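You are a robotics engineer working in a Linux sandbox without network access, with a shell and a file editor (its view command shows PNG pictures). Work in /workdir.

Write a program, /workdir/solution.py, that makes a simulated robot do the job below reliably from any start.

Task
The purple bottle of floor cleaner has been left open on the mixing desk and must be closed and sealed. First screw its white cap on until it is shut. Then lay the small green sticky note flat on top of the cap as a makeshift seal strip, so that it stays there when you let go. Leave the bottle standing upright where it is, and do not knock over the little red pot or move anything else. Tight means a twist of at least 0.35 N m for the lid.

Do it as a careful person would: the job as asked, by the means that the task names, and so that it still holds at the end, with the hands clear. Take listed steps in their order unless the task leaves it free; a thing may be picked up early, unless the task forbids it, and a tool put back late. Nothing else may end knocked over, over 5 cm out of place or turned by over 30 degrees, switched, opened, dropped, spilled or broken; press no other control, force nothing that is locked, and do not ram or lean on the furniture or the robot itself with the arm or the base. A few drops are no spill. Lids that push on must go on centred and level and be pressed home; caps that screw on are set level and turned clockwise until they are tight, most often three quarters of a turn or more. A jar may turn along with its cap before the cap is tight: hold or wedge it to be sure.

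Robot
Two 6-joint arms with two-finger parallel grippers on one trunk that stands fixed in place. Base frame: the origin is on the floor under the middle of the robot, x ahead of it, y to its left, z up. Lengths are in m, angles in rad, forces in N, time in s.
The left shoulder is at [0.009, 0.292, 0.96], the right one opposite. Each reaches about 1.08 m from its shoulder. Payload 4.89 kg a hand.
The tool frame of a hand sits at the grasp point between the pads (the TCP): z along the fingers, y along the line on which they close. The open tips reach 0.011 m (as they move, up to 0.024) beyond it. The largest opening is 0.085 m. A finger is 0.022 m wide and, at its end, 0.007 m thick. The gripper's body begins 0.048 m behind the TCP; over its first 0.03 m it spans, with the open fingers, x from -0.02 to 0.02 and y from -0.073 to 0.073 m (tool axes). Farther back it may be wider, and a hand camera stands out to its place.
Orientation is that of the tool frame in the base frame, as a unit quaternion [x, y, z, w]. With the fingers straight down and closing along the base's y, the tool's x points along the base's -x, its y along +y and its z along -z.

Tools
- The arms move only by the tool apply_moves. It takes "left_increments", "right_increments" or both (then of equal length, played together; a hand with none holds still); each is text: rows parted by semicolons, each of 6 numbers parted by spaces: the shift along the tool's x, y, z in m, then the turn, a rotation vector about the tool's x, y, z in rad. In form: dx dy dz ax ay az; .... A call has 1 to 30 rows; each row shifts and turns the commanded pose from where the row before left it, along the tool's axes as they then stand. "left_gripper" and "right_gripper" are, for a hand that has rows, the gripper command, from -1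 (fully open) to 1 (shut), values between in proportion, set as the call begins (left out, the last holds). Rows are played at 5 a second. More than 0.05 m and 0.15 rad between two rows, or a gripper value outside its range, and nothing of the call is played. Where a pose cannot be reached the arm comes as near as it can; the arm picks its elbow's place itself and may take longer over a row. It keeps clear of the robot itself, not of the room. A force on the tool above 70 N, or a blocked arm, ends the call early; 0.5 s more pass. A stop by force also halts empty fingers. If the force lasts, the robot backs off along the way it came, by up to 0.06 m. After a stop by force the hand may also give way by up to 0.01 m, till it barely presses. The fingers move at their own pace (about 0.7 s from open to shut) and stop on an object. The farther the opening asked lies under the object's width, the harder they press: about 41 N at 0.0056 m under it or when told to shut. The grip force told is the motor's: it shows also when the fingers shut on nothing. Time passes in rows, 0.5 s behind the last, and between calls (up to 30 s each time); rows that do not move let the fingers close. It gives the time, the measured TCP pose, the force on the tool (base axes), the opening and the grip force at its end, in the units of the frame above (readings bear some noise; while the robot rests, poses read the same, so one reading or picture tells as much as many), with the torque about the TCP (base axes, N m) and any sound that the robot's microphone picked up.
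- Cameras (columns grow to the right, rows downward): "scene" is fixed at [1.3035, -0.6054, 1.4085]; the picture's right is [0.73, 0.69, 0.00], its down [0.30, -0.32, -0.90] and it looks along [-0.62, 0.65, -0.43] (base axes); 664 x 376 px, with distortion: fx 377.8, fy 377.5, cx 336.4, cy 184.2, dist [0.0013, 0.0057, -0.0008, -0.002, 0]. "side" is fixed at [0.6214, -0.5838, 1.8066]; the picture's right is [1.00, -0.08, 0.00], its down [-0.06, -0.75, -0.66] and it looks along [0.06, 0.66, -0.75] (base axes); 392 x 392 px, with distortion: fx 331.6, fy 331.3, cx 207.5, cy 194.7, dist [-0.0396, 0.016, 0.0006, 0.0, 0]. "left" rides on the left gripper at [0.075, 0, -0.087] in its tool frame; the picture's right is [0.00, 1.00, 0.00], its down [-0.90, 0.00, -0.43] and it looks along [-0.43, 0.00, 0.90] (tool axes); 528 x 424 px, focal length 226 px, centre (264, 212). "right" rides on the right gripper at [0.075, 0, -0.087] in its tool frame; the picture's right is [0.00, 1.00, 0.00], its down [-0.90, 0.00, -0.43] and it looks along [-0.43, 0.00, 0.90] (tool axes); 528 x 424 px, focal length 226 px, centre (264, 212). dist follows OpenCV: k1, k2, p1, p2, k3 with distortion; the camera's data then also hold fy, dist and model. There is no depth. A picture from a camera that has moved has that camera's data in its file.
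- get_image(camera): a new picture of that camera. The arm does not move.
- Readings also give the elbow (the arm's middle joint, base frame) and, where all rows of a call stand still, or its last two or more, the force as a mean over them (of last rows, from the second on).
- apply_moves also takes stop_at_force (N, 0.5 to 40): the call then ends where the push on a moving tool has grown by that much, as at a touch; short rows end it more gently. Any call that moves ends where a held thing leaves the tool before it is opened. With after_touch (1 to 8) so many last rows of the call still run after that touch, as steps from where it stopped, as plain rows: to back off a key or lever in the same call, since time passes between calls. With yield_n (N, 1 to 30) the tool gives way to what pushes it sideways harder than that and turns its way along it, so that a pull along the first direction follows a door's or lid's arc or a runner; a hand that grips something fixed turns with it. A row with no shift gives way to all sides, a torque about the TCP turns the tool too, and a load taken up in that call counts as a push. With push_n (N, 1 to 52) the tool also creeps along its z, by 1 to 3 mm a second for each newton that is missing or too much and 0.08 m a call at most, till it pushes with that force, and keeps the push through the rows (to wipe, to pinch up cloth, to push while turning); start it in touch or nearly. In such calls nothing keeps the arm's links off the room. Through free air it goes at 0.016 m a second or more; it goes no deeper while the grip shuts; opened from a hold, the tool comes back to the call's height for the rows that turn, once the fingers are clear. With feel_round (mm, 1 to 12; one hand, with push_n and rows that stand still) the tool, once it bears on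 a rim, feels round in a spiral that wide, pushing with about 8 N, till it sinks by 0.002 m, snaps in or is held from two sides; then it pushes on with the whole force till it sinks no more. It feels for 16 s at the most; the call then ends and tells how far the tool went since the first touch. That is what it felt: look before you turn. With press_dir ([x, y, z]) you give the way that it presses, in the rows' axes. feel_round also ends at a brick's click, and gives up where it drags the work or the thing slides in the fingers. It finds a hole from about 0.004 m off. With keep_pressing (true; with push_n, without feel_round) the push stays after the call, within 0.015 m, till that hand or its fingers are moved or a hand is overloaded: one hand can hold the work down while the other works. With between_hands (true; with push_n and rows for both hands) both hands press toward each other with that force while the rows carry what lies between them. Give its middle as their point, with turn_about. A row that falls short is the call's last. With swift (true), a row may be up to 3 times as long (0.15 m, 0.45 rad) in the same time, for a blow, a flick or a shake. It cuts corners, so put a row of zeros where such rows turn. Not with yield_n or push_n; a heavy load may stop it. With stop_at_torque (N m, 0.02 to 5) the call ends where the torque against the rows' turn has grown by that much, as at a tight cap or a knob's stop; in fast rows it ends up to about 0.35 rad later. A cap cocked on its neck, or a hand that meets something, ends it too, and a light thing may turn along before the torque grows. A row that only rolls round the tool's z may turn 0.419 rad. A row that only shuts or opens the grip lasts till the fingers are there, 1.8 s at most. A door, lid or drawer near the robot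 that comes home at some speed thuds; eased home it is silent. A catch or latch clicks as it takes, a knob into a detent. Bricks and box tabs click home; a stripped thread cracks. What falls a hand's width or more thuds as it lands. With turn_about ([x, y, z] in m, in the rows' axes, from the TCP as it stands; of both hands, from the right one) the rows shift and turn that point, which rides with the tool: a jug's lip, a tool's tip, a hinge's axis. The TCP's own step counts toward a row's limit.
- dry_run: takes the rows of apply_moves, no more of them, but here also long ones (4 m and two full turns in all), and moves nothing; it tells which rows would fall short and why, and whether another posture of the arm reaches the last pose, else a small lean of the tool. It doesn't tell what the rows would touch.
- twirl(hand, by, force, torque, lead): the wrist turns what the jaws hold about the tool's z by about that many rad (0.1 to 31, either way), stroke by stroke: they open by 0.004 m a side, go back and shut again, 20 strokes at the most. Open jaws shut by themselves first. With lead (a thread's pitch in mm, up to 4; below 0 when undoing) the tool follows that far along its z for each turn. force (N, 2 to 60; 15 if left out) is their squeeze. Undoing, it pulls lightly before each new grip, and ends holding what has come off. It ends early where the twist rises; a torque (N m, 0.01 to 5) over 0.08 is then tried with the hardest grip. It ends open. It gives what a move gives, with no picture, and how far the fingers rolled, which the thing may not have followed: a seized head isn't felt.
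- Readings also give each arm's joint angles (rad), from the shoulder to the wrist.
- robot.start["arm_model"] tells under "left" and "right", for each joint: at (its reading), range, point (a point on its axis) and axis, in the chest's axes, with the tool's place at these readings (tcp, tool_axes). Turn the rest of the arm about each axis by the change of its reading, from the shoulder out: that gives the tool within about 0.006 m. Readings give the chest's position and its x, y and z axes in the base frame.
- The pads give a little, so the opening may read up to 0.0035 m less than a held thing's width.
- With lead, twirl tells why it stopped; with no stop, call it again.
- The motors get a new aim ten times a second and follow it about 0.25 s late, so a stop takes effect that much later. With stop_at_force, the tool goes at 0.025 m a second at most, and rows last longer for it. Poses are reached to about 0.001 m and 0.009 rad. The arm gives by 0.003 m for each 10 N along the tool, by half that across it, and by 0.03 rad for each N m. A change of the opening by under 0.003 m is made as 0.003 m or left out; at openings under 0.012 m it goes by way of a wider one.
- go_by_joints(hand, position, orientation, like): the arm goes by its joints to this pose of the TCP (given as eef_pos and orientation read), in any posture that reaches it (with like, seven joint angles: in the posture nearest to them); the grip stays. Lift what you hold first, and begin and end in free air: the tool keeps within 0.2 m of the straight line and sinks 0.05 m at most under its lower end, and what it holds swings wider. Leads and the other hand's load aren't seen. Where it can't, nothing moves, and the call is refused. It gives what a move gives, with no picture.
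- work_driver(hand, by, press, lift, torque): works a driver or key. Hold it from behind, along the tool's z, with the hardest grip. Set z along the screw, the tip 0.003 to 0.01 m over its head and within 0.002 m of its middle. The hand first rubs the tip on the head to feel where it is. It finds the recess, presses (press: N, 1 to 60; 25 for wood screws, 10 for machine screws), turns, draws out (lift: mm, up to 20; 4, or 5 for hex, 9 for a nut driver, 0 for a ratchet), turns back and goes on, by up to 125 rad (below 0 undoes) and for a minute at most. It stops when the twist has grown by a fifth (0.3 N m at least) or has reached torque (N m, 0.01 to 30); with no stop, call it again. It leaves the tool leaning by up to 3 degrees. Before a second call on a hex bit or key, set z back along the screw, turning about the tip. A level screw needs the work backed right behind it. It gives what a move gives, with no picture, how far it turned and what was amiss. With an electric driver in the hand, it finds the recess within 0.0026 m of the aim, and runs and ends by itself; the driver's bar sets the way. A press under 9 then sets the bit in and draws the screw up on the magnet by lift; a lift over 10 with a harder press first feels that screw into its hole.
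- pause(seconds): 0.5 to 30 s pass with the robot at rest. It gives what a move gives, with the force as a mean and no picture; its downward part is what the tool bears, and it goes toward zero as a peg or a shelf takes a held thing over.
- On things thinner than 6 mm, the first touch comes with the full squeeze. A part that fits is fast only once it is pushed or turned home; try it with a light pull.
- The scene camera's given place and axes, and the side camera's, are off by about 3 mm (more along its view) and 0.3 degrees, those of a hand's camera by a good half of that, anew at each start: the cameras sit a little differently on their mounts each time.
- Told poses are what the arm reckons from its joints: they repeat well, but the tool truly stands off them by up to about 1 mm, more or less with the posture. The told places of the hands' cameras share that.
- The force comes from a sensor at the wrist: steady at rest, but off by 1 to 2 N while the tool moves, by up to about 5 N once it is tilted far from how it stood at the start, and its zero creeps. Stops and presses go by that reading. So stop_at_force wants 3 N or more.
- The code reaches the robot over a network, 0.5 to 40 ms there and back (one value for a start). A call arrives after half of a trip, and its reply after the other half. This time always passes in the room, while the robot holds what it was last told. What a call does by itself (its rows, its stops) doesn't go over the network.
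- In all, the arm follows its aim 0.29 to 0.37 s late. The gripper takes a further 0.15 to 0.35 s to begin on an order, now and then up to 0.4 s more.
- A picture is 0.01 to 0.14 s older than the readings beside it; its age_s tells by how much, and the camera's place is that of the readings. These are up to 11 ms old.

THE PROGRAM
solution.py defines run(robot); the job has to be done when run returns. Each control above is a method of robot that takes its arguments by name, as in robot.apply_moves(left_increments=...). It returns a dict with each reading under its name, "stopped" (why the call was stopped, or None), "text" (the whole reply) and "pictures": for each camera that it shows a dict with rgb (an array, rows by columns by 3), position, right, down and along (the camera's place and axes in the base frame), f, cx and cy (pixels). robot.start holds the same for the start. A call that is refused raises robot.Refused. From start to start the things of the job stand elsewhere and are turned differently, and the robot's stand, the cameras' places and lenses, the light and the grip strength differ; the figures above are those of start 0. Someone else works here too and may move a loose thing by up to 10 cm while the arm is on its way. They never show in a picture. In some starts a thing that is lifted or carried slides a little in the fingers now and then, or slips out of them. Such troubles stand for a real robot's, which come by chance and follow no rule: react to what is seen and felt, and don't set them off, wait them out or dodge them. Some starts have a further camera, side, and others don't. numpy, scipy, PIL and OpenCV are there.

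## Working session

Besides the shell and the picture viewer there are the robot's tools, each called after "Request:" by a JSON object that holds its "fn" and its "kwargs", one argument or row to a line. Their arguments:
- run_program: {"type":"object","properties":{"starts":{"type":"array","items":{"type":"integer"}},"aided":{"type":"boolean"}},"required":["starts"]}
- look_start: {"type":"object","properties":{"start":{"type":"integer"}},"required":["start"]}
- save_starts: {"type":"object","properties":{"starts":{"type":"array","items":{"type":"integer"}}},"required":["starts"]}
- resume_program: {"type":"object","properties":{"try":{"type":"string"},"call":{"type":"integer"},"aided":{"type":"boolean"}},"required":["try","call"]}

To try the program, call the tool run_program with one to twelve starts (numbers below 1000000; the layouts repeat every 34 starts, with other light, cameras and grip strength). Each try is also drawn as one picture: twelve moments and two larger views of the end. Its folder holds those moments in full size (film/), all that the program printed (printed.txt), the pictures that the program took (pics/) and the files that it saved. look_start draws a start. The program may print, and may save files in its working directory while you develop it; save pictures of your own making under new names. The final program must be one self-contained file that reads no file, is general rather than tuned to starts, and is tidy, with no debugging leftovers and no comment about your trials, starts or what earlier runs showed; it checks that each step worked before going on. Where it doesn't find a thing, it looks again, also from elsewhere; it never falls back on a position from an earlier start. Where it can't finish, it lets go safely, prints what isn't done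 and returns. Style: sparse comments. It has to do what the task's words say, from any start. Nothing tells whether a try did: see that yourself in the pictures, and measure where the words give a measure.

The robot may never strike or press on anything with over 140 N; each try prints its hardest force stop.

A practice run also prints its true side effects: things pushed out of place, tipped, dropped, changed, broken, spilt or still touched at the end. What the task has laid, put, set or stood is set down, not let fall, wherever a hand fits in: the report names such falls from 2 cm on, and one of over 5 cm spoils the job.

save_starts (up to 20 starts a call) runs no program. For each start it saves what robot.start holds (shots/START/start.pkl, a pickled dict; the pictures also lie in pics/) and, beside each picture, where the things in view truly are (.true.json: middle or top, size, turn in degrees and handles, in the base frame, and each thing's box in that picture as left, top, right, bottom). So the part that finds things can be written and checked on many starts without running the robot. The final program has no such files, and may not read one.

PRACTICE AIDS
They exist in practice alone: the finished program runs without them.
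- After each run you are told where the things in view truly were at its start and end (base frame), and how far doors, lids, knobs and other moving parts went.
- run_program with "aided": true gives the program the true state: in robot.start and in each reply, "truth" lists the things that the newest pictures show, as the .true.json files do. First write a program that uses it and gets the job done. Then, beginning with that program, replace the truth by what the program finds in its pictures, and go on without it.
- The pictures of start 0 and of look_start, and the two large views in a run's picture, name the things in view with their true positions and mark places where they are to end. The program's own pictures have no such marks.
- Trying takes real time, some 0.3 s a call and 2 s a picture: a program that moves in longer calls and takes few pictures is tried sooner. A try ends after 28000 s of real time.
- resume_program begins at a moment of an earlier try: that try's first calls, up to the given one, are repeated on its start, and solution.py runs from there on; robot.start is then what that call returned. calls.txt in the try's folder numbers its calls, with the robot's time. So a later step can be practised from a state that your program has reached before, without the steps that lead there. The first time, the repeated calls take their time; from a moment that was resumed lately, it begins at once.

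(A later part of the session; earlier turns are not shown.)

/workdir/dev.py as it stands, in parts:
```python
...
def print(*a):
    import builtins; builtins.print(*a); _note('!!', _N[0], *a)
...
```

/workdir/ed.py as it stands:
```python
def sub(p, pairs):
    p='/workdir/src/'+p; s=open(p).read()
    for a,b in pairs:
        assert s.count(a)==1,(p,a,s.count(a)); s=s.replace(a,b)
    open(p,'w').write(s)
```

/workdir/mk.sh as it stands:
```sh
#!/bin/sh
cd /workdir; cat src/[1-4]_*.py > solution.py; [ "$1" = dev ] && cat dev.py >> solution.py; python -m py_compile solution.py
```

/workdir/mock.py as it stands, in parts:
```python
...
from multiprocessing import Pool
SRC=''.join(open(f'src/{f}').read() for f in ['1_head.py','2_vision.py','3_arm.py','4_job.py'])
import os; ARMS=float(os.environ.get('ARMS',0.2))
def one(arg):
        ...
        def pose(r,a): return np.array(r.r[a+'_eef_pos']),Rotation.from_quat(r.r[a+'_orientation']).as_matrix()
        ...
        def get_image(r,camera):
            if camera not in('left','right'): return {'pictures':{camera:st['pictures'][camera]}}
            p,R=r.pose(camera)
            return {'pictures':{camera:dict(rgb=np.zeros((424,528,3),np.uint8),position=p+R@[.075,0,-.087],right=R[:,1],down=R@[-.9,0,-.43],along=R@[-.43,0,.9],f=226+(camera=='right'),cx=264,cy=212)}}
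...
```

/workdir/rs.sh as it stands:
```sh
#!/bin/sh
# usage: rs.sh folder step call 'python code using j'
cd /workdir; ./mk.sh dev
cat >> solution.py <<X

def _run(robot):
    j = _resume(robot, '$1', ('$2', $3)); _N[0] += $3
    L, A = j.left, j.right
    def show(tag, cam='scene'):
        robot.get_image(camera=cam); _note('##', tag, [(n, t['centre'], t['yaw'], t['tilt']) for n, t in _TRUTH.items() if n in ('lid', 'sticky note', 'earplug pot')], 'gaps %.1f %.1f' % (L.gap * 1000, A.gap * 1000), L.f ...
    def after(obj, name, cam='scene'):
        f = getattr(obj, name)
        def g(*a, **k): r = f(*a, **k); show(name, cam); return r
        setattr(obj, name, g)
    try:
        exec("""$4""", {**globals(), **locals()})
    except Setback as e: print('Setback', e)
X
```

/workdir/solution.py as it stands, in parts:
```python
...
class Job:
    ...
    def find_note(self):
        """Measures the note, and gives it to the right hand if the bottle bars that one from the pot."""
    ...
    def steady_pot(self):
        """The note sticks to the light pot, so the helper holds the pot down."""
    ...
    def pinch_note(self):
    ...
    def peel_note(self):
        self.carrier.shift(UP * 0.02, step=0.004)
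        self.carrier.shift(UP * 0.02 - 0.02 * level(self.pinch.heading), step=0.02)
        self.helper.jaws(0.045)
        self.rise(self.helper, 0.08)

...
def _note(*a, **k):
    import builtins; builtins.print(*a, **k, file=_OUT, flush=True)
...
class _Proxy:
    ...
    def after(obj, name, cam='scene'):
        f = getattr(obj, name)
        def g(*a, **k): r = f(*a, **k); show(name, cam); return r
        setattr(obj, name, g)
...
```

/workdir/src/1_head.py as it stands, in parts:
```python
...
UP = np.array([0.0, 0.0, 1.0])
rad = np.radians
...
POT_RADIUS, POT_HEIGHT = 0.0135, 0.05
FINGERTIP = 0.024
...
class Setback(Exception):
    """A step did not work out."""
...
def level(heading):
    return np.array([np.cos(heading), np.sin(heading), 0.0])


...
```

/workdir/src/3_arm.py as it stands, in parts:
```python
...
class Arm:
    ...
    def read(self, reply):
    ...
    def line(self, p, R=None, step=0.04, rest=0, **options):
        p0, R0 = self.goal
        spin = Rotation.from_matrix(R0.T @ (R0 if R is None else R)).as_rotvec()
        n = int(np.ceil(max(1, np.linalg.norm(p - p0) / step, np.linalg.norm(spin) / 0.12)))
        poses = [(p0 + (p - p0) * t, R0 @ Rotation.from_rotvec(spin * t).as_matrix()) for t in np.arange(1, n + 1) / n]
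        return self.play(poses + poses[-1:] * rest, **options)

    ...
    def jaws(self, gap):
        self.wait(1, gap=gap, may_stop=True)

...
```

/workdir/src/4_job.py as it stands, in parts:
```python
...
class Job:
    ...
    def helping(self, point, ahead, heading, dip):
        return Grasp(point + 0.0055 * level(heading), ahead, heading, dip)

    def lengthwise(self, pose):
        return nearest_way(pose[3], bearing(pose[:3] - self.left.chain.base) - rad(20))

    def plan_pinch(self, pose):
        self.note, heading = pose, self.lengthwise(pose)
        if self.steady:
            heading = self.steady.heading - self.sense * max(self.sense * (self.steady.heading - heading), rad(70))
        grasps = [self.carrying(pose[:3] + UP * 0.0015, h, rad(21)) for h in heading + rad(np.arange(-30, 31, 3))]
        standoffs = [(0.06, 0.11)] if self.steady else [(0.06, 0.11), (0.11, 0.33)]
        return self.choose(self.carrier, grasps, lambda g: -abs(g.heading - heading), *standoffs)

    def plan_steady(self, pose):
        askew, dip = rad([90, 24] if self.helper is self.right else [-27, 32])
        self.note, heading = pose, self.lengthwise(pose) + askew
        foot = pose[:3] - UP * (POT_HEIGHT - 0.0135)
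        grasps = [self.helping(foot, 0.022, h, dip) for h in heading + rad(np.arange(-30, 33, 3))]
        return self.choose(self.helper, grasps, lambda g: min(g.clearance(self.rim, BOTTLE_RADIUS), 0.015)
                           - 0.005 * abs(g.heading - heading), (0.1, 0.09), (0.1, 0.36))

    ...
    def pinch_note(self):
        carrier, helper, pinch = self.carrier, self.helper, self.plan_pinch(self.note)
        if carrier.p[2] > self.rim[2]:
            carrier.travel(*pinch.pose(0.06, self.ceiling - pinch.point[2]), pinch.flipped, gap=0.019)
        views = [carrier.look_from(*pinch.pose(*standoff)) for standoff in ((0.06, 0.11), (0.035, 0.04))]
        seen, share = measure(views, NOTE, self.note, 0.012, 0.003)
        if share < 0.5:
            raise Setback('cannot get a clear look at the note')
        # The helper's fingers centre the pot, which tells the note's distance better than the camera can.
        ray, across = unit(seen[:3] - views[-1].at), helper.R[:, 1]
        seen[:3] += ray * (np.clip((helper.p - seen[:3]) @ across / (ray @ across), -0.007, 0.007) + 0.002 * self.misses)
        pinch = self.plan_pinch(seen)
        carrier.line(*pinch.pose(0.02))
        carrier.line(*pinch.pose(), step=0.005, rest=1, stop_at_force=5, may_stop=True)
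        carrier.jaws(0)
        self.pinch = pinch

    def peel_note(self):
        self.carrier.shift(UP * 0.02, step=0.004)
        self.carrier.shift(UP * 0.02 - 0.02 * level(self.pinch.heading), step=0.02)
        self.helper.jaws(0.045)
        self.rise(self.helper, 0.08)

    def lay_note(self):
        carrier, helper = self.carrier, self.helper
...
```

```bash
cd /workdir && cat runs/051_start74/dev.txt && python - <<'E'
import cv2,numpy as np,glob
fs=sorted(glob.glob('runs/051_start74/pics/*.png')); print(fs)
ims=[cv2.imread(f) for f in fs[2:8]]
cv2.imwrite('v/k.png',np.vstack([np.hstack(ims[:3]),np.hstack(ims[3:6])]))
E
```

```text
> find_note c148 t223 Lgap 85.3 Rgap 60.1 FL [-2.3 -0.6 -2.1] FR [ 0.  -0.1 -1.8]
   0 c156 note1 q1.00 err [-5.1 -1.8  1.9] tilt 0 yaw -0
   1 c158 note2 q1.00 err [-3.3 -1.1  0.1] tilt 0 yaw 0
> steady_pot c159 t245 Lgap 19.2 Rgap 60.1 FL [-2.5 -0.7 -2. ] FR [0.4 0.2 0. ]
   2 c164 note1 q1.00 err [-2.9  2.8  1.9] tilt 0 yaw 0
   3 c166 note2 q1.00 err [-1.4  2.8  0.2] tilt 0 yaw 0
> pinch_note c168 t262 Lgap 27.9 Rgap 60.1 FL [-1.1  1.   0.4] FR [ 0.2  0.1 -0.2]
   4 c174 note2 q0.94 err [-1.5  0.3  0.3] tilt 0 yaw -0
      stop 176 stopped in row 4 (right hand): the force on the tool changed by as much as was asked (hand
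      fixed right apart -70 [ 0.8 -0.  -0.8]
> peel_note c177 t275 Lgap 27.9 Rgap 0.0 FL [-1.2  0.8 -1. ] FR [-0.3 -1.1 -0.6]
> lay_note c182 t283 Lgap 45.0 Rgap 0.0 FL [-1.5  0.6 -0.9] FR [ 0.7 -0.5 -0.9]
   5 c189 cap1 q1.00 err [-0.3  2.8 -0.7] tilt 0 y52 b131.0
   6 c191 cap2 q1.00 err [ 0.6  2.8 -1.4] tilt 0 y52 b131.0
   7 c195 note1 q0.00 err [   4.9 -100.5  218.3] tilt 0 yaw -82
!! 195 Setback the note is not in the hand
['runs/051_start74/pics/189_left.png', 'runs/051_start74/pics/191_left.png', 'runs/051_start74/pics/198_left.png', 'runs/051_start74/pics/200_left.png', 'runs/051_start74/pics/207_right.png', 'runs/051_start74/pics/209_right.png', 'runs/051_start74/pics/226_left.png', 'runs/051_start74/pics/228_left.png', 'runs/051_start74/pics/232_left.png']
```

View /workdir/v/k.png

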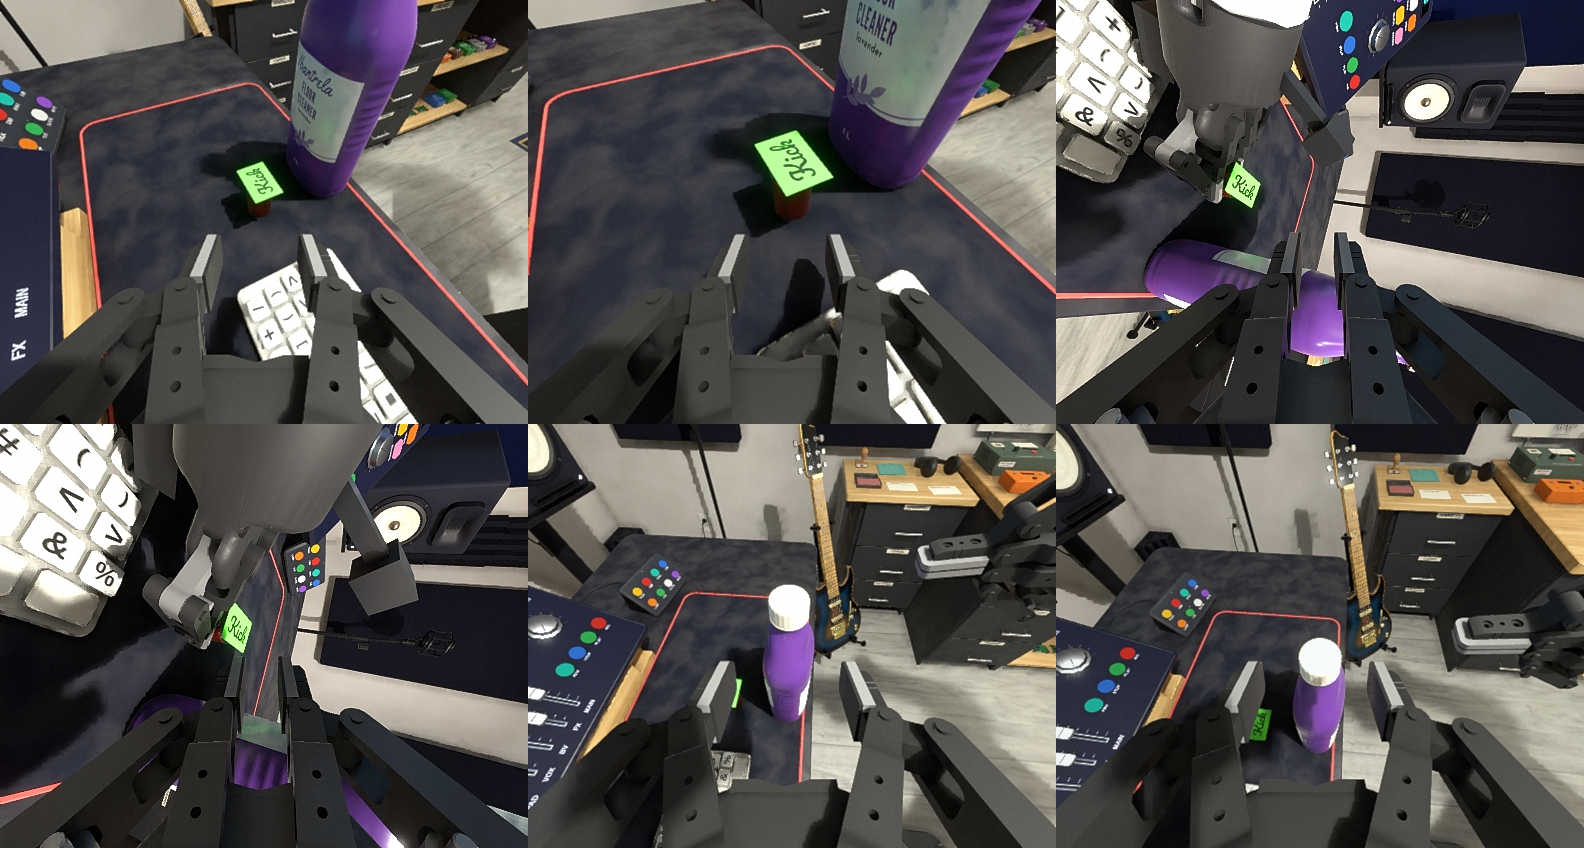

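```bash
cd /workdir && cat > /tmp/code.py <<'E'
def spy(arm, name):
    f = getattr(arm, name)
    def g(*a, **k):
        r = f(*a, **k); robot.get_image(camera='scene'); t = _TRUTH
        _note('  ..', arm.side, name, (arm.p*1000).round(), arm.force, [t[n]['centre'][:2] for n in ('controller rewind button','controller record button') if n in t], (arm.goal[0]-arm.p)*1000)
        return r
    setattr(arm, name, g)
j.find_note()
spy(L,'line'); spy(A,'line')
j.steady_pot(); j.pinch_note(); robot.get_image(camera='right'); robot.get_image(camera='left'); j.peel_note()
E
./rs.sh 040_start74 take_note 147 "$(cat /tmp/code.py)"; sed -i 's/{\*\*globals(), \*\*locals()})/dict({**globals(), **locals()}))/' solution.py; python -m py_compile solution.py
```

```text
(no output)
```

Request:
{"fn": "resume_program", "kwargs": {
  "try": "040_start74",
  "call": 147,
  "aided": true
}}

```text
start 74: the program ran to its end; ended at 285 s after 51 calls; force stops 0; side effects: none; picture: runs/052_start74/film.png
truly, at the start (base frame, m): cleaner bottle middle [0.689, 0.031, 0.968], turned 127.0 degrees; sticky note middle [0.735, 0.113, 0.894], turned -45.0 degrees; lid middle [0.962, -0.141, 0.853], turned -45.0 degrees
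truly, at the end (base frame, m): cleaner bottle middle [0.685, 0.031, 0.968], turned 131.0 degrees; sticky note middle [0.737, 0.114, 0.894], turned -45.0 degrees; lid middle [0.685, 0.031, 1.084], turned 52.0 degrees; earplug pot middle [0.737, 0.114, 0.869], turned -45.0 degrees; desk mat middle [0.633, 0.261, 0.842], turned -45.0 degrees; computer keyboard middle [0.572, 0.293, 0.851], turned -45.0 degrees; reverb fader middle [0.836, 0.319, 0.956], slid to 0.025 (shut 0.0, open 0.085); controller rewind button middle [0.887, 0.275, 0.956], slid to -0.0 (shut 0.0, open 0.003); backing fader middle [0.822, 0.344, 0.961], slid to 0.0352 (shut 0.0, open 0.085); master fader middle [0.865, 0.309, 0.965], slid to 0.042 (shut 0.0, open 0.085); controller stop button middle [0.907, 0.256, 0.956], slid to -0.0 (shut 0.0, open 0.003); controller play button middle [0.927, 0.236, 0.956], slid to -0.0 (shut 0.0, open 0.003); standing desk middle [0.728, 0.358, 0.798], slid to -0.0 (shut 0.0, open 0.3); vocal fader middle [0.807, 0.368, 0.965], slid to 0.042 (shut 0.0, open 0.085); pad fader middle [0.785, 0.385, 0.962], slid to 0.0377 (shut 0.0, open 0.085); controller record button middle [0.946, 0.216, 0.956], slid to -0.0 (shut 0.0, open 0.003)
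truly, parts that move: reverb fader slides from 0 (shut) to 85 (open) mm: 25 at the start, 25 to 25 on the way, 25 at the end; backing fader slides from 0 (shut) to 85 (open) mm: 35.2 at the start, 35.2 to 35.2 on the way, 35.2 at the end; vocal fader slides from 0 (shut) to 85 (open) mm: 42 at the start, 42 to 42 on the way, 42 at the end; master fader slides from 0 (shut) to 85 (open) mm: 42 at the start, 42 to 42 on the way, 42 at the end; pad fader slides from 0 (shut) to 85 (open) mm: 37.8 at the start, 37.7 to 37.8 on the way, 37.7 at the end; keys fader slides from 0 (shut) to 85 (open) mm: 31.8 at the start, 31.8 to 31.8 on the way, 31.8 at the end; controller rewind button slides from 0 (shut) to 3 (open) mm: -0 at the start, -0 to -0 on the way, -0 at the end; controller stop button slides from 0 (shut) to 3 (open) mm: -0 at the start, -0 to -0 on the way, -0 at the end
```

```bash
cd /workdir && cat runs/052_start74/dev.txt; ls runs/052_start74/pics/*.png | tail -9
```

```text
> find_note c148 t223 Lgap 85.3 Rgap 60.1 FL [-2.3 -0.6 -2.1] FR [ 0.  -0.1 -1.8]
   0 c156 note1 q1.00 err [-5.1 -1.7  1.9] tilt 0 yaw -0
   1 c158 note2 q1.00 err [-3.7 -1.1  0.4] tilt 0 yaw -0
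> steady_pot c159 t246 Lgap 18.9 Rgap 60.1 FL [-1.9 -0.2 -2. ] FR [ 0.2  0.3 -0.1]
  .. left line [ 612.  235. 1218.] [-2.2 -0.6 -2.3] [[0.886, 0.275]] [ 0.6  0.4 -0.5]
  .. left line [ 698.  224. 1229.] [-1.3  0.4 -0.8] [[0.886, 0.275]] [-0.1 -0.  -0.1]
  .. left line [698. 224. 960.] [-1.3  0.4 -1. ] [[0.886, 0.275]] [-0.3  0.2 -0.6]
   2 c167 note1 q1.00 err [-2.8  3.1  2.1] tilt 0 yaw 0
  .. left line [717. 176. 881.] [-1.   0.6 -0.8] [[0.886, 0.275]] [0.3 0.5 0.2]
   3 c170 note2 q1.00 err [-1.3  2.8 -0.2] tilt 0 yaw 0
  .. left line [733. 127. 871.] [-1.6  1.  -0.6] [[0.887, 0.275], [0.946, 0.215]] [ 0.6  0.3 -2.1]
> pinch_note c173 t263 Lgap 27.9 Rgap 60.1 FL [-1.4  0.8 -0.5] FR [-0.1  0.2 -0.2]
  .. right line [ 638.  119. 1227.] [ 0.6 -1.1 -0.4] [[0.887, 0.275], [0.946, 0.216]] [ 1.3 -0.  -0.8]
  .. right line [ 640.  119. 1015.] [ 0.2 -0.9 -0.6] [[0.887, 0.275], [0.946, 0.216]] [-0.9 -0.4 -1. ]
  .. right line [664. 117. 944.] [ 0.5 -0.9 -0.4] [[0.887, 0.275], [0.946, 0.216]] [-0.   0.5  0. ]
   4 c182 note2 q0.96 err [-2.1  0.1  0.4] tilt 0 yaw 0
  .. right line [680. 116. 904.] [ 0.3 -1.2 -0.3] [[0.887, 0.275], [0.946, 0.216]] [-0.5  0.4 -0.1]
      stop 185 stopped in row 4 (right hand): the force on the tool changed by as much as was asked (hand
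  .. right line [686. 115. 904.] [ 0.2 -1.5 -0.6] [[0.887, 0.275], [0.946, 0.216]] [0. 0. 0.]
      fixed right apart -70 [ 0.2  0.1 -0.6]
> peel_note c189 t277 Lgap 27.9 Rgap 0.0 FL [-0.7  0.8 -0.3] FR [-0.  -0.8 -0.8]
  .. right line [686. 116. 923.] [ 0.1 -0.7 -0.8] [[0.887, 0.275], [0.946, 0.216]] [ 0.  -1.   0.5]
  .. right line [666. 117. 943.] [ 0.4 -0.9 -1.1] [[0.887, 0.275], [0.946, 0.216]] [ 0.  -0.8  0.3]
  .. left line [708. 204. 886.] [-1.2  0.  -0.9] [[0.887, 0.275], [0.946, 0.216]] [0.4 0.1 0.5]
  .. left line [ 699.  233. 1217.] [-1.5  0.5 -1.4] [[0.887, 0.275], [0.946, 0.216]] [-0.5 -0.8  0. ]
runs/052_start74/pics/216_right.png
runs/052_start74/pics/218_scene.png
runs/052_start74/pics/220_scene.png
runs/052_start74/pics/222_right.png
runs/052_start74/pics/223_left.png
runs/052_start74/pics/225_scene.png
runs/052_start74/pics/227_scene.png
runs/052_start74/pics/230_scene.png
runs/052_start74/pics/232_scene.png
```

```bash
cd /workdir && python - <<'E'
import cv2,numpy as np,glob
d='runs/052_start74/pics/'
a=cv2.imread(d+'220_scene.png'); print(a.shape)
ims=[cv2.imread(d+'222_right.png'),cv2.imread(d+'223_left.png'),cv2.resize(a,(int(a.shape[1]*424/a.shape[0]),424))]
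cv2.imwrite('v/k.png',np.hstack(ims))
E
grep -n "stopped" -r runs/052_start74/calls.txt | head -3
```

```text
(376, 664, 3)
```

View /workdir/v/k.png

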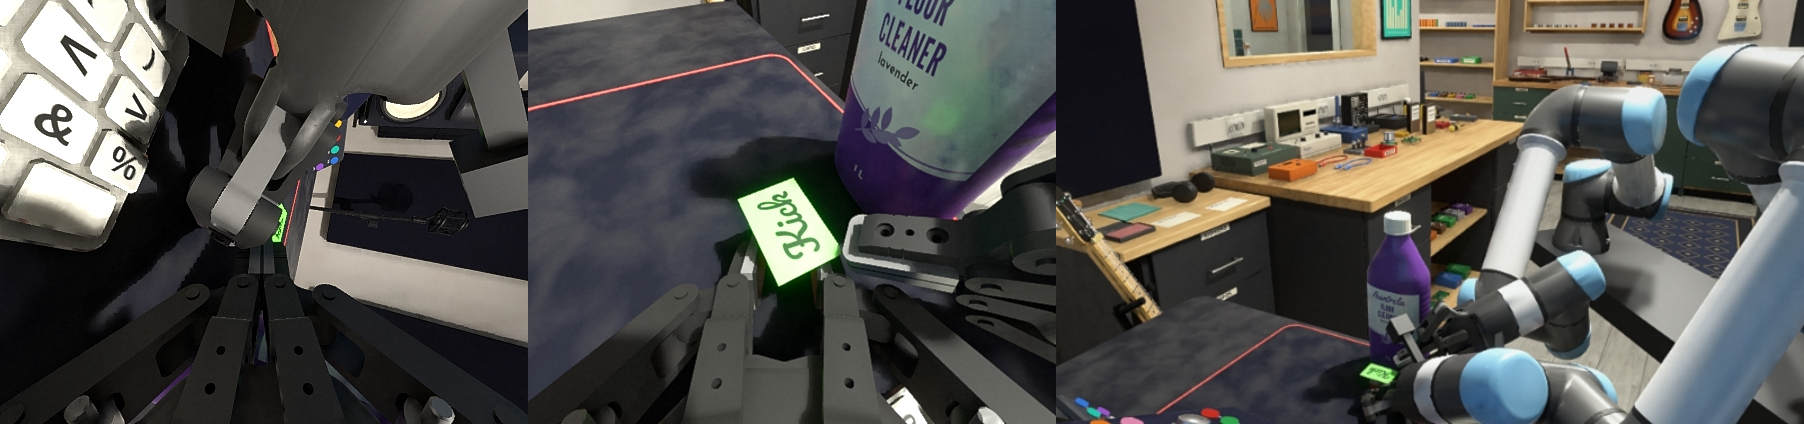

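```bash
cd /workdir && python - <<'E'
import glob,re,numpy as np
rows=[]
for f in sorted(glob.glob('runs/03[2-9]_*/dev.txt')+glob.glob('runs/040_*/dev.txt')):
    t=open(f).read()
    i=t.rfind('> pinch_note')
    if i<0: continue
    before=re.findall(r'note2 q\S+ err \[(.*?)\]',t[:i]); after=re.findall(r'note2 q\S+ err \[(.*?)\]',t[i:]); fx=re.findall(r'fixed.*',t[i:])
    if before and after: rows.append((f[5:18],before[-1],after[0],fx[:1]))
for r in rows[-6:]: print(r)
H=np.array([r[1].split() for r in rows],float); C=np.array([r[2].split() for r in rows],float)
print(len(rows),'helper',H.mean(0).round(1),H.std(0).round(1),H.min(0),H.max(0)); print('carrier',C.mean(0).round(1),C.std(0).round(1),C.min(0),C.max(0))
F=np.array([re.findall(r'\[(.*?)\]',r[3][0])[0].split() for r in rows if r[3] and '[' in r[3][0]],float); print('fixed',len(F),F.mean(0).round(1),F.std(0).round(1),F.min(0),F.max(0))
print([re.findall(r'apart (\S+)',r[3][0]) for r in rows if r[3]])
E
```

```text
('040_start101/', ' 0.7 -2.3  0.5', '-2.9  0.4  1.7', ['fixed [ 0.5 -0.   0.3]'])
('040_start163/', '-0.5  0.  -0.6', '-1.8 -0.8  1.4', ['fixed [-1.  -0.2  0.2]'])
('040_start70/d', ' 0.1 -0.6  1.9', ' 1.1 -0.5 -0.4', ['fixed [-0.3 -0.7 -0.1]'])
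('040_start74/d', '-4.2 -1.1  0.9', '-1.1 -0.6 -1. ', [])
('040_start76/d', '-4.7  1.9  4.3', '-5.5 -1.5  2.2', ['fixed [-1.4 -0.  -0.4]'])
('040_start99/d', '-3. -3.  3.', '-5.1  0.8  2.7', ['fixed [0.7 1.2 0.6]'])
22 helper [-2.4 -0.1  2.3] [1.7 1.3 1.6] [-5.5 -3.  -0.6] [0.7 2.2 5.7]
carrier [-3.2  0.1  1.9] [2.7 1.  1.2] [-7.7 -1.6 -1. ] [2.3 1.7 4.6]
fixed 20 [0.1 0.3 0.6] [0.9 0.8 1.5] [-1.4 -1.5 -1.9] [1.6 1.5 3.1]
[[], [], [], [], [], [], [], [], [], [], [], [], [], [], [], [], [], [], [], []]
```

```bash
cd /workdir && python - <<'E'
from ed import sub
sub('4_job.py',[("""        askew, dip = rad([90, 24] if self.helper is self.right else [-27, 32])
        self.note, heading = pose, self.lengthwise(pose) + askew
        foot = pose[:3] - UP * (POT_HEIGHT - 0.0135)
        grasps = [self.helping(foot, 0.022, h, dip) for h in heading + rad(np.arange(-30, 33, 3))]
""","""        askew, dip = rad([90, 24] if self.helper is self.right else [-18, 27])
        self.note, heading = pose, self.lengthwise(pose) + askew
        foot = pose[:3] - UP * (POT_HEIGHT - 0.012)
        grasps = [self.helping(foot, FINGERTIP, h, dip) for h in heading + rad(np.arange(-30, 33, 3))]
"""),
("""        pinch = self.plan_pinch(seen)
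        carrier.line(*pinch.pose(0.02))
        carrier.line(*pinch.pose(), step=0.005, rest=1, stop_at_force=5, may_stop=True)
        carrier.jaws(0)
        self.pinch = pinch
""","""        pinch = self.plan_pinch(seen)
        aside = 0.012 * np.cos(self.steady.heading - pinch.heading) * level(self.steady.heading)
        pinch = pinch._replace(point=pinch.point + aside)
        # The narrower opening passes over a finger of the helper that bars the wider one.
        for gap, up in ((0.019, 0), (0.013, 0.002)):
            carrier.line(*pinch.pose(0.02, up), gap=gap)
            carrier.line(*pinch.pose(), step=0.005, rest=1, stop_at_force=5, may_stop=True)
            if np.linalg.norm(carrier.p - pinch.pose()[0]) < 0.008:
                carrier.jaws(0)
                self.pinch = pinch
                return
        raise Setback(f'the {carrier.side} hand does not get to the note')
""")])
E
ARMS=0.18 PIN=1 TL=1 python mock.py 6 1; ./rs.sh 040_start74 take_note 147 'j.move_note(); j.attempt(j.leave_note)'
```

```text
6 0 pinch_note/travel/line 0.236 0 5 [-63, 7]
6 0 pinch_note/look_from/line 0.23 0 5 [-63, 7]
6 0 OK ['pin [44, 12, -40, 30]', 'swapped']  
1 of 1 clean 0 calls 171
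```

Request:
{"fn": "resume_program", "kwargs": {
  "try": "040_start74",
  "call": 147,
  "aided": true
}}

```text
start 74: the program ran to its end; ended at 320 s after 63 calls; force stops 0; side effects: none; picture: runs/053_start74/film.png
truly, at the start (base frame, m): cleaner bottle middle [0.689, 0.031, 0.968], turned 127.0 degrees; sticky note middle [0.735, 0.113, 0.894], turned -45.0 degrees; lid middle [0.962, -0.141, 0.853], turned -45.0 degrees
truly, at the end (base frame, m): cleaner bottle middle [0.685, 0.031, 0.968], turned 131.0 degrees; sticky note middle [0.684, 0.032, 1.096], turned -12.0 degrees; lid middle [0.685, 0.031, 1.084], turned 52.0 degrees; earplug pot middle [0.738, 0.114, 0.869], turned -47.0 degrees; computer keyboard middle [0.572, 0.293, 0.851], turned -45.0 degrees; desk mat middle [0.633, 0.261, 0.842], turned -45.0 degrees; reverb fader middle [0.834, 0.318, 0.956], slid to 0.0249 (shut 0.0, open 0.085); backing fader middle [0.82, 0.343, 0.961], slid to 0.0351 (shut 0.0, open 0.085); pad fader middle [0.783, 0.384, 0.962], slid to 0.0377 (shut 0.0, open 0.085); keys fader middle [0.76, 0.399, 0.959], slid to 0.0317 (shut 0.0, open 0.085); vocal fader middle [0.805, 0.367, 0.965], slid to 0.0419 (shut 0.0, open 0.085); guitar fader middle [0.741, 0.42, 0.96], slid to 0.0334 (shut 0.0, open 0.085); master fader middle [0.863, 0.308, 0.965], slid to 0.0419 (shut 0.0, open 0.085); bass fader middle [0.727, 0.445, 0.965], slid to 0.0419 (shut 0.0, open 0.085); controller rewind button middle [0.886, 0.275, 0.956], slid to -0.0 (shut 0.0, open 0.003); room fader middle [0.704, 0.46, 0.961], slid to 0.0351 (shut 0.0, open 0.085)
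truly, parts that move: reverb fader slides from 0 (shut) to 85 (open) mm: 25 at the start, 24.9 to 25 on the way, 24.9 at the end; backing fader slides from 0 (shut) to 85 (open) mm: 35.2 at the start, 35.1 to 35.2 on the way, 35.1 at the end; vocal fader slides from 0 (shut) to 85 (open) mm: 42 at the start, 41.9 to 42 on the way, 41.9 at the end; master fader slides from 0 (shut) to 85 (open) mm: 42 at the start, 41.9 to 42 on the way, 41.9 at the end; pad fader slides from 0 (shut) to 85 (open) mm: 37.8 at the start, 37.7 to 37.8 on the way, 37.7 at the end; keys fader slides from 0 (shut) to 85 (open) mm: 31.8 at the start, 31.7 to 31.8 on the way, 31.7 at the end; controller rewind button slides from 0 (shut) to 3 (open) mm: -0 at the start, -0 to -0 on the way, -0 at the end; controller stop button slides from 0 (shut) to 3 (open) mm: -0 at the start, -0 to -0 on the way, -0 at the end
```

```bash
cd /workdir && cat runs/053_start74/dev.txt
```

```text
> find_note c148 t223 Lgap 85.3 Rgap 60.1 FL [-2.3 -0.6 -2.1] FR [ 0.  -0.1 -1.8]
   0 c156 note1 q1.00 err [-5.2 -1.6  1.9] tilt 0 yaw 0
   1 c158 note2 q1.00 err [-3.6 -1.   0.4] tilt 0 yaw 0
> steady_pot c159 t246 Lgap 18.9 Rgap 60.1 FL [-2.3 -0.5 -2. ] FR [-0.2 -0.1 -0.5]
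   2 c164 note1 q1.00 err [-3.   2.9  2.1] tilt 0 yaw 0
   3 c166 note2 q1.00 err [-1.6  2.7  0.1] tilt 0 yaw 0
> pinch_note c168 t264 Lgap 27.3 Rgap 60.1 FL [-2.   0.3 -1.1] FR [ 0.2  0.1 -0.1]
   4 c174 note2 q0.98 err [-1.5 -0.   0.4] tilt 0 yaw -1
      fixed right apart -70 [ 0.1 -0.  -3.4]
> peel_note c177 t278 Lgap 27.3 Rgap 1.2 FL [-1.9  0.4 -0.9] FR [-0.2 -1.1  1.5]
> lay_note c182 t286 Lgap 45.3 Rgap 0.3 FL [-2.   0.5 -1.6] FR [ 0.1 -0.5 -1.2]
   5 c189 cap1 q1.00 err [-0.5  2.7 -0.8] tilt 0 y52 b131.0
   6 c191 cap2 q1.00 err [ 1.   2.7 -2. ] tilt 0 y52 b131.0
   7 c195 note1 q0.73 err [1.3 3.1 0.1] tilt 12 yaw 4
> pin_note c196 t301 Lgap 60.1 Rgap 0.3 FL [-1.9 -0.9 -1.3] FR [-0.1 -1.2 -0.9]
      stop 198 stopped in row 8 (left hand): the force on the tool changed by as much as was asked; the c
   8 c206 note1 q0.75 err [ 0.7  3.1 -1.4] tilt 1 yaw -0
```

```bash
cd /workdir && ./rs.sh 040_start163 take_note 159 'j.move_note(); j.attempt(j.leave_note)'
```

```text
(no output)
```

Request:
{"fn": "resume_program", "kwargs": {
  "try": "040_start163",
  "call": 159,
  "aided": true
}}

```text
start 163: the program ran to its end; ended at 342 s after 59 calls; force stops 0; side effects: none; picture: runs/054_start163/film.png
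truly, at the start (base frame, m): cleaner bottle middle [0.472, -0.484, 0.968], turned -168.0 degrees; sticky note middle [0.55, -0.39, 0.894], turned -90.0 degrees; lid middle [0.53, -0.73, 0.853], turned -90.0 degrees; computer mouse middle [0.57, 0.12, 0.861], turned -90.0 degrees; computer keyboard middle [0.562, -0.147, 0.851], turned -90.0 degrees
truly, at the end (base frame, m): cleaner bottle middle [0.471, -0.484, 0.968], turned -169.0 degrees; sticky note middle [0.472, -0.486, 1.096], turned -68.0 degrees; lid middle [0.471, -0.484, 1.084], turned 4.0 degrees; earplug pot middle [0.55, -0.391, 0.869], turned -91.0 degrees; desk mat middle [0.582, -0.213, 0.842], turned -90.0 degrees; reverb fader middle [0.764, -0.315, 0.956], slid to 0.0251 (shut 0.0, open 0.085); computer keyboard middle [0.562, -0.147, 0.851], turned -90.0 degrees; backing fader middle [0.773, -0.287, 0.961], slid to 0.0353 (shut 0.0, open 0.085); master fader middle [0.779, -0.342, 0.965], slid to 0.0421 (shut 0.0, open 0.085); controller rewind button middle [0.77, -0.382, 0.956], slid to -0.0 (shut 0.0, open 0.003); controller stop button middle [0.77, -0.41, 0.956], slid to -0.0 (shut 0.0, open 0.003); vocal fader middle [0.779, -0.26, 0.965], slid to 0.0421 (shut 0.0, open 0.085); pad fader middle [0.775, -0.232, 0.962], slid to 0.0379 (shut 0.0, open 0.085); controller play button middle [0.77, -0.438, 0.956], slid to -0.0 (shut 0.0, open 0.003); keys fader middle [0.77, -0.205, 0.959], slid to 0.0319 (shut 0.0, open 0.085)
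truly, parts that move: reverb fader slides from 0 (shut) to 85 (open) mm: 25.5 at the start, 25.1 to 25.5 on the way, 25.1 at the end; backing fader slides from 0 (shut) to 85 (open) mm: 35.7 at the start, 35.3 to 35.7 on the way, 35.3 at the end; master fader slides from 0 (shut) to 85 (open) mm: 42.5 at the start, 42.1 to 42.5 on the way, 42.1 at the end; controller rewind button slides from 0 (shut) to 3 (open) mm: -0 at the start, -0 to -0 on the way, -0 at the end; vocal fader slides from 0 (shut) to 85 (open) mm: 42.5 at the start, 42.1 to 42.5 on the way, 42.1 at the end; controller stop button slides from 0 (shut) to 3 (open) mm: -0 at the start, -0 to -0 on the way, -0 at the end; pad fader slides from 0 (shut) to 85 (open) mm: 38.2 at the start, 37.9 to 38.2 on the way, 37.9 at the end; keys fader slides from 0 (shut) to 85 (open) mm: 32.3 at the start, 31.9 to 32.3 on the way, 31.9 at the end
```

```bash
cd /workdir && cat runs/054_start163/dev.txt; (for m in "" bottle note cap upside; do echo "== $m"; ARMS=0.16 python mock.py all 2 $m | cut -c1-330; done)
```

```text
> find_note c160 t240 Lgap 84.8 Rgap 60.3 FL [ 5.2 -3.9  1.1] FR [-1.4  1.7 -1.1]
   0 c168 note1 q1.00 err [-3.7 -2.1  3.1] tilt 0 yaw 0
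   1 c170 note2 q1.00 err [-3.2 -1.5  2.5] tilt 0 yaw 0
> steady_pot c171 t264 Lgap 19.5 Rgap 60.3 FL [ 5.4 -4.4  1.7] FR [0.  0.8 0. ]
   2 c175 note1 q1.00 err [-2.8  0.3  1.8] tilt 0 yaw 0
   3 c177 note2 q1.00 err [-1.1  0.2 -0.1] tilt 0 yaw -0
> pinch_note c179 t281 Lgap 19.5 Rgap 27.6 FL [ 5.  -3.9  1.4] FR [-0.9  0.6 -1.8]
   4 c183 note2 q0.98 err [-0.7 -1.4  0.6] tilt 0 yaw 0
      fixed left apart 70 [-0.   1.  -2.6]
> peel_note c186 t289 Lgap 0.5 Rgap 27.6 FL [ 5.8 -3.9  2.6] FR [-0.9  0.3 -1.6]
> lay_note c191 t297 Lgap 0.5 Rgap 44.7 FL [ 6.2 -3.9  1.4] FR [-0.9  0.7 -2.1]
   5 c196 cap1 q1.00 err [-1.  -0.2 -2. ] tilt 0 y4 b-169.0
   6 c198 cap2 q1.00 err [-0.8  0.  -2.3] tilt 0 y4 b-169.0
   7 c203 note1 q0.93 err [-1.5  1.4 -0.3] tilt 13 yaw -1
> pin_note c204 t322 Lgap 0.5 Rgap 59.5 FL [ 5.4 -3.5  2.1] FR [-0.7  0.9 -1.1]
      stop 206 stopped in row 9 (right hand): the force on the tool changed by as much as was asked; the 
   8 c214 note1 q0.84 err [-1.4  0.9 -1.5] tilt 0 yaw -1
== 
6 0 OK ['swapped']  
27 0 OK [] {'arms': (-30, [5, 0, 'attempt', 'rise', 'line'])} 
68 of 68 clean 64 calls 272
== bottle
0 1 FAIL ['Setback: the right hand cannot reach the neck @put_cap_on/sight_neck/seat_heading/turning_range', 'Not done: the cap is not on the bottle; the cap is not tight; the note is not on the cap (the right hand cannot reach the neck @put_cap_on/sight_neck/seat_heading/turning_range).']  {'b': [1052.0, 33.0], 'n': [806.0, 113
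2 0 FAIL ['Setback: the right hand cannot reach the neck @put_cap_on/sight_neck/seat_heading/turning_range', 'Not done: the cap is not on the bottle; the cap is not tight; the note is not on the cap (the right hand cannot reach the neck @put_cap_on/sight_neck/seat_heading/turning_range).']  {'b': [1002.0, 88.0], 'n': [806.0, 113
5 1 OK [] {'rbottle': (-16, ['put_cap_on', 'pick_cap', 'line'])} {'b': [873.0, -147.0], 'n': [735.0, 113.0]}
6 0 OK ['swapped'] {'rbottle': (-22, ['move_note', 'pinch_note', 'line'])} {'b': [645.0, -1.0], 'n': [735.0, 113.0]}
6 1 OK ['swapped'] {'arms': (-17, [0, 5, 'pinch_note', 'look_from', 'line'])} {'b': [661.0, 64.0], 'n': [735.0, 113.0]}
7 1 FAIL ['Setback: the right hand cannot reach the neck @put_cap_on/sight_neck/seat_heading/turning_range', 'Not done: the cap is not on the bottle; the cap is not tight; the note is not on the cap (the right hand cannot reach the neck @put_cap_on/sight_neck/seat_heading/turning_range).']  {'b': [929.0, 243.0], 'n': [806.0, 113
9 1 OK [] {'rbottle': (-23, ['peel_note', 'rise', 'line'])} {'b': [724.0, -30.0], 'n': [735.0, 113.0]}
16 1 FAIL ['Setback: the right hand cannot reach the neck @put_cap_on/sight_neck/seat_heading/turning_range', 'Not done: the cap is not on the bottle; the cap is not tight; the note is not on the cap (the right hand cannot reach the neck @put_cap_on/sight_neck/seat_heading/turning_range).']  {'b': [979.0, 187.0], 'n': [771.0, 14
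18 1 FAIL ['Setback: the right hand cannot reach the neck @put_cap_on/sight_neck/seat_heading/turning_range', 'Not done: the cap is not on the bottle; the cap is not tight; the note is not on the cap (the right hand cannot reach the neck @put_cap_on/sight_neck/seat_heading/turning_range).']  {'b': [1003.0, 89.0], 'n': [806.0, 11
19 0 OK ['swapped']  {'b': [765.0, -67.0], 'n': [771.0, 78.0]}
26 0 OK ['swapped']  {'b': [762.0, -86.0], 'n': [771.0, 78.0]}
27 0 OK [] {'arms': (-79, [5, 0, 'attempt', 'rise', 'line'])} {'b': [481.0, -535.0], 'n': [550.0, -390.0]}
27 1 FAIL ['Setback: the right hand cannot reach its place @move_note/lay_note/plan_lay/choose', 'Not done: the note is not on the cap (the right hand cannot reach its place @move_note/lay_note/plan_lay/choose).'] {'rbottle': (-24, ['attempt', 'put_note_back', 'line'])} {'b': [425.0, -403.0], 'n': [550.0, -390.0]}
61 of 68 clean 54 calls 278
== note
3 0 OK [] {'rbottle': (-5, ['move_note', 'steady_pot', 'line'])} {'b': [804.0, 19.0], 'n': [773.0, 139.0]}
6 1 OK ['swapped'] {'rbottle': (-14, ['move_note', 'pinch_note', 'line'])} {'b': [689.0, 31.0], 'n': [762.0, 131.0]}
13 0 OK [] {'rbottle': (-33, ['move_note', 'steady_pot', 'line'])} {'b': [795.0, 26.0], 'n': [818.0, 163.0]}
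13 1 OK ['swapped']  {'b': [795.0, 26.0], 'n': [771.0, 132.0]}
26 1 OK ['swapped']  {'b': [806.0, -72.0], 'n': [867.0, 82.0]}
27 0 OK ['swapped'] {'arms': (-76, [5, 0, 'close_in', 'travel', 'line']), 'rbottle': (-17, ['move_note', 'lay_note', 'travel'])} {'b': [472.0, -484.0], 'n': [559.0, -441.0]}
27 1 OK [] {'arms': (-23, [5, 0, 'attempt', 'rise', 'line'])} {'b': [472.0, -484.0], 'n': [590.0, -371.0]}
28 0 OK ['swapped']  {'b': [832.0, -4.0], 'n': [821.0, 96.0]}
68 of 68 clean 60 calls 268
== cap
6 0 OK ['swapped']  {'b': [689.0, 31.0], 'n': [735.0, 113.0]}
12 0 OK [] {'rbottle': (-8, ['put_cap_on', 'pick_cap', 'line'])} {'b': [858.0, -54.0], 'n': [735.0, 113.0]}
27 0 OK [] {'arms': (-28, [5, 0, 'attempt', 'rise', 'line'])} {'b': [472.0, -484.0], 'n': [550.0, -390.0]}
68 of 68 clean 63 calls 272
== upside
0 0 OK ['tip angle 55']  {'b': [987.0, 63.0], 'n': [806.0, 113.0]}
2 0 OK ['tip angle 44']  {'b': [1015.0, 39.0], 'n': [806.0, 113.0]}
5 0 OK ['tip angle 56']  {'b': [897.0, -51.0], 'n': [735.0, 113.0]}
5 1 OK ['tip angle 55']  {'b': [897.0, -51.0], 'n': [735.0, 113.0]}
6 0 OK ['swapped']  {'b': [689.0, 31.0], 'n': [735.0, 113.0]}
7 0 FAIL ["OOR right q[ 0.3   0.66  1.14  2.65  1.66 -3.05] None ['find_cap', 'close_in', 'rise', 'line']", 'Setback: the right hand fell short of its place @close_in/rise/line/play']  {'b': [895.0, 163.0], 'n': [806.0, 113.0]}
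8 0 OK ['tip angle 55']  {'b': [880.0, -34.0], 'n': [735.0, 113.0]}
15 0 OK ['tip angle 37']  {'b': [960.0, -57.0], 'n': [806.0, 113.0]}
15 1 OK ['tip angle 36']  {'b': [960.0, -57.0], 'n': [806.0, 113.0]}
16 0 OK ['tip angle 57']  {'b': [946.0, 102.0], 'n': [771.0, 149.0]}
16 1 OK ['tip angle 58']  {'b': [946.0, 102.0], 'n': [771.0, 149.0]}
18 0 OK ['tip angle 57']  {'b': [910.0, 67.0], 'n': [806.0, 113.0]}
19 0 OK ['tip angle 57']  {'b': [858.0, -86.0], 'n': [771.0, 78.0]}
23 0 OK ['tip angle 55']  {'b': [910.0, -17.0], 'n': [735.0, 113.0]}
27 0 OK [] {'arms': (-32, [5, 0, 'attempt', 'rise', 'line'])} {'b': [472.0, -484.0], 'n': [550.0, -390.0]}
29 0 OK ['tip angle 55']  {'b': [856.0, 6.0], 'n': [771.0, 149.0]}
29 1 OK ['tip angle 56']  {'b': [856.0, 6.0], 'n': [771.0, 149.0]}
30 0 OK ['tip angle 45']  {'b': [889.0, -109.0], 'n': [771.0, 78.0]}
30 1 OK ['tip angle 55']  {'b': [889.0, -109.0], 'n': [771.0, 78.0]}
67 of 68 clean 44 calls 302
```

View /workdir/runs/054_start163/film.png

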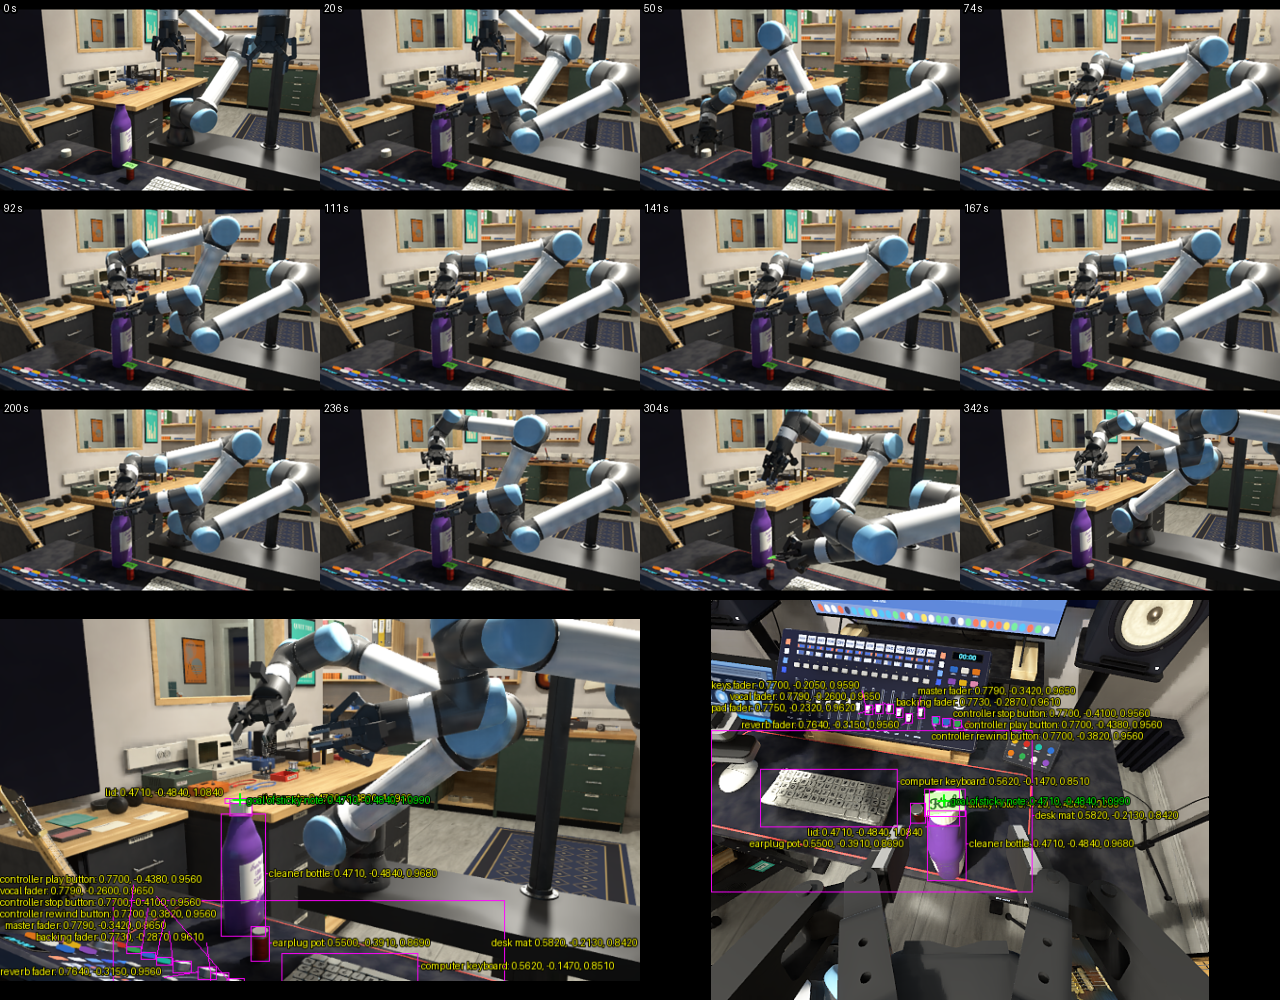

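```bash
cd /workdir && ARMS=0.16 TL=1 PIN=1 python mock.py 27 1 | cut -c1-200; tail -4 runs/054_start163/calls.txt
```

```text
27 0 put_cap_on/sight_neck/close_in/travel 0.232 5 0 [-73, 44]
27 0 put_cap_on/sight_neck/close_in/travel/line 0.232 5 0 [-73, 44]
27 0 put_cap_on/sight_neck/close_in/look_from/line 0.232 5 0 [-73, 44]
27 0 put_cap_on/sight_neck/rise/line 0.232 5 0 [-73, 44]
27 0 put_cap_on/find_cap/close_in/travel 0.236 5 0 [-73, 44]
27 0 put_cap_on/travel 0.235 4 0 [-73, 44]
27 0 put_cap_on/travel/line 0.235 4 0 [-73, 44]
27 0 put_cap_on/seat_cap/line 0.235 4 0 [-73, 44]
27 0 put_cap_on/seat_cap/shift/line 0.237 4 0 [-73, 44]
27 0 put_cap_on/seat_cap/jaws/wait 0.237 4 0 [-73, 44]
27 0 screw_cap/try_stroke/line 0.237 4 0 [-73, 44]
27 0 screw_cap/try_stroke/sweep 0.196 0 0 [-73, 15]
27 0 screw_cap/line 0.194 0 0 [-73, 15]
27 0 screw_cap/sweep 0.194 0 0 [-73, 15]
27 0 screw_cap/jaws/wait 0.195 0 0 [-73, 15]
27 0 screw_cap/clamp_bottle/jaws/wait 0.223 0 0 [-73, 24]
27 0 screw_cap/clamp_bottle/press/wait 0.223 0 0 [-73, 24]
27 0 leave_cap/jaws/wait 0.236 4 0 [-73, 40]
27 0 leave_cap/rise/line 0.227 5 0 [-73, 40]
27 0 release_bottle/shift/line 0.227 5 0 [-73, 40]
27 0 release_bottle/jaws/wait 0.227 5 0 [-73, 40]
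27 0 release_bottle/rise/line 0.218 5 0 [-73, 40]
27 0 find_note/travel 0.222 5 0 [-73, 43]
27 0 lay_note/travel 0.238 0 0 [-73, 12]
27 0 lay_note/travel/line 0.236 0 0 [-72, 12]
27 0 lay_note/line 0.23 0 0 [-72, 12]
27 0 leave_note/rise/line 0.13 5 0 [-72, 12]
27 0 OK ['pin [12, 55, -72, 12]'] {'arms': (-30, [5, 0, 'attempt', 'rise', 'line'])} 
1 of 1 clean 0 calls 179
215 338.1 s apply_moves
216 338.9 s apply_moves
217 340.2 s apply_moves
218 341.6 s apply_moves
```

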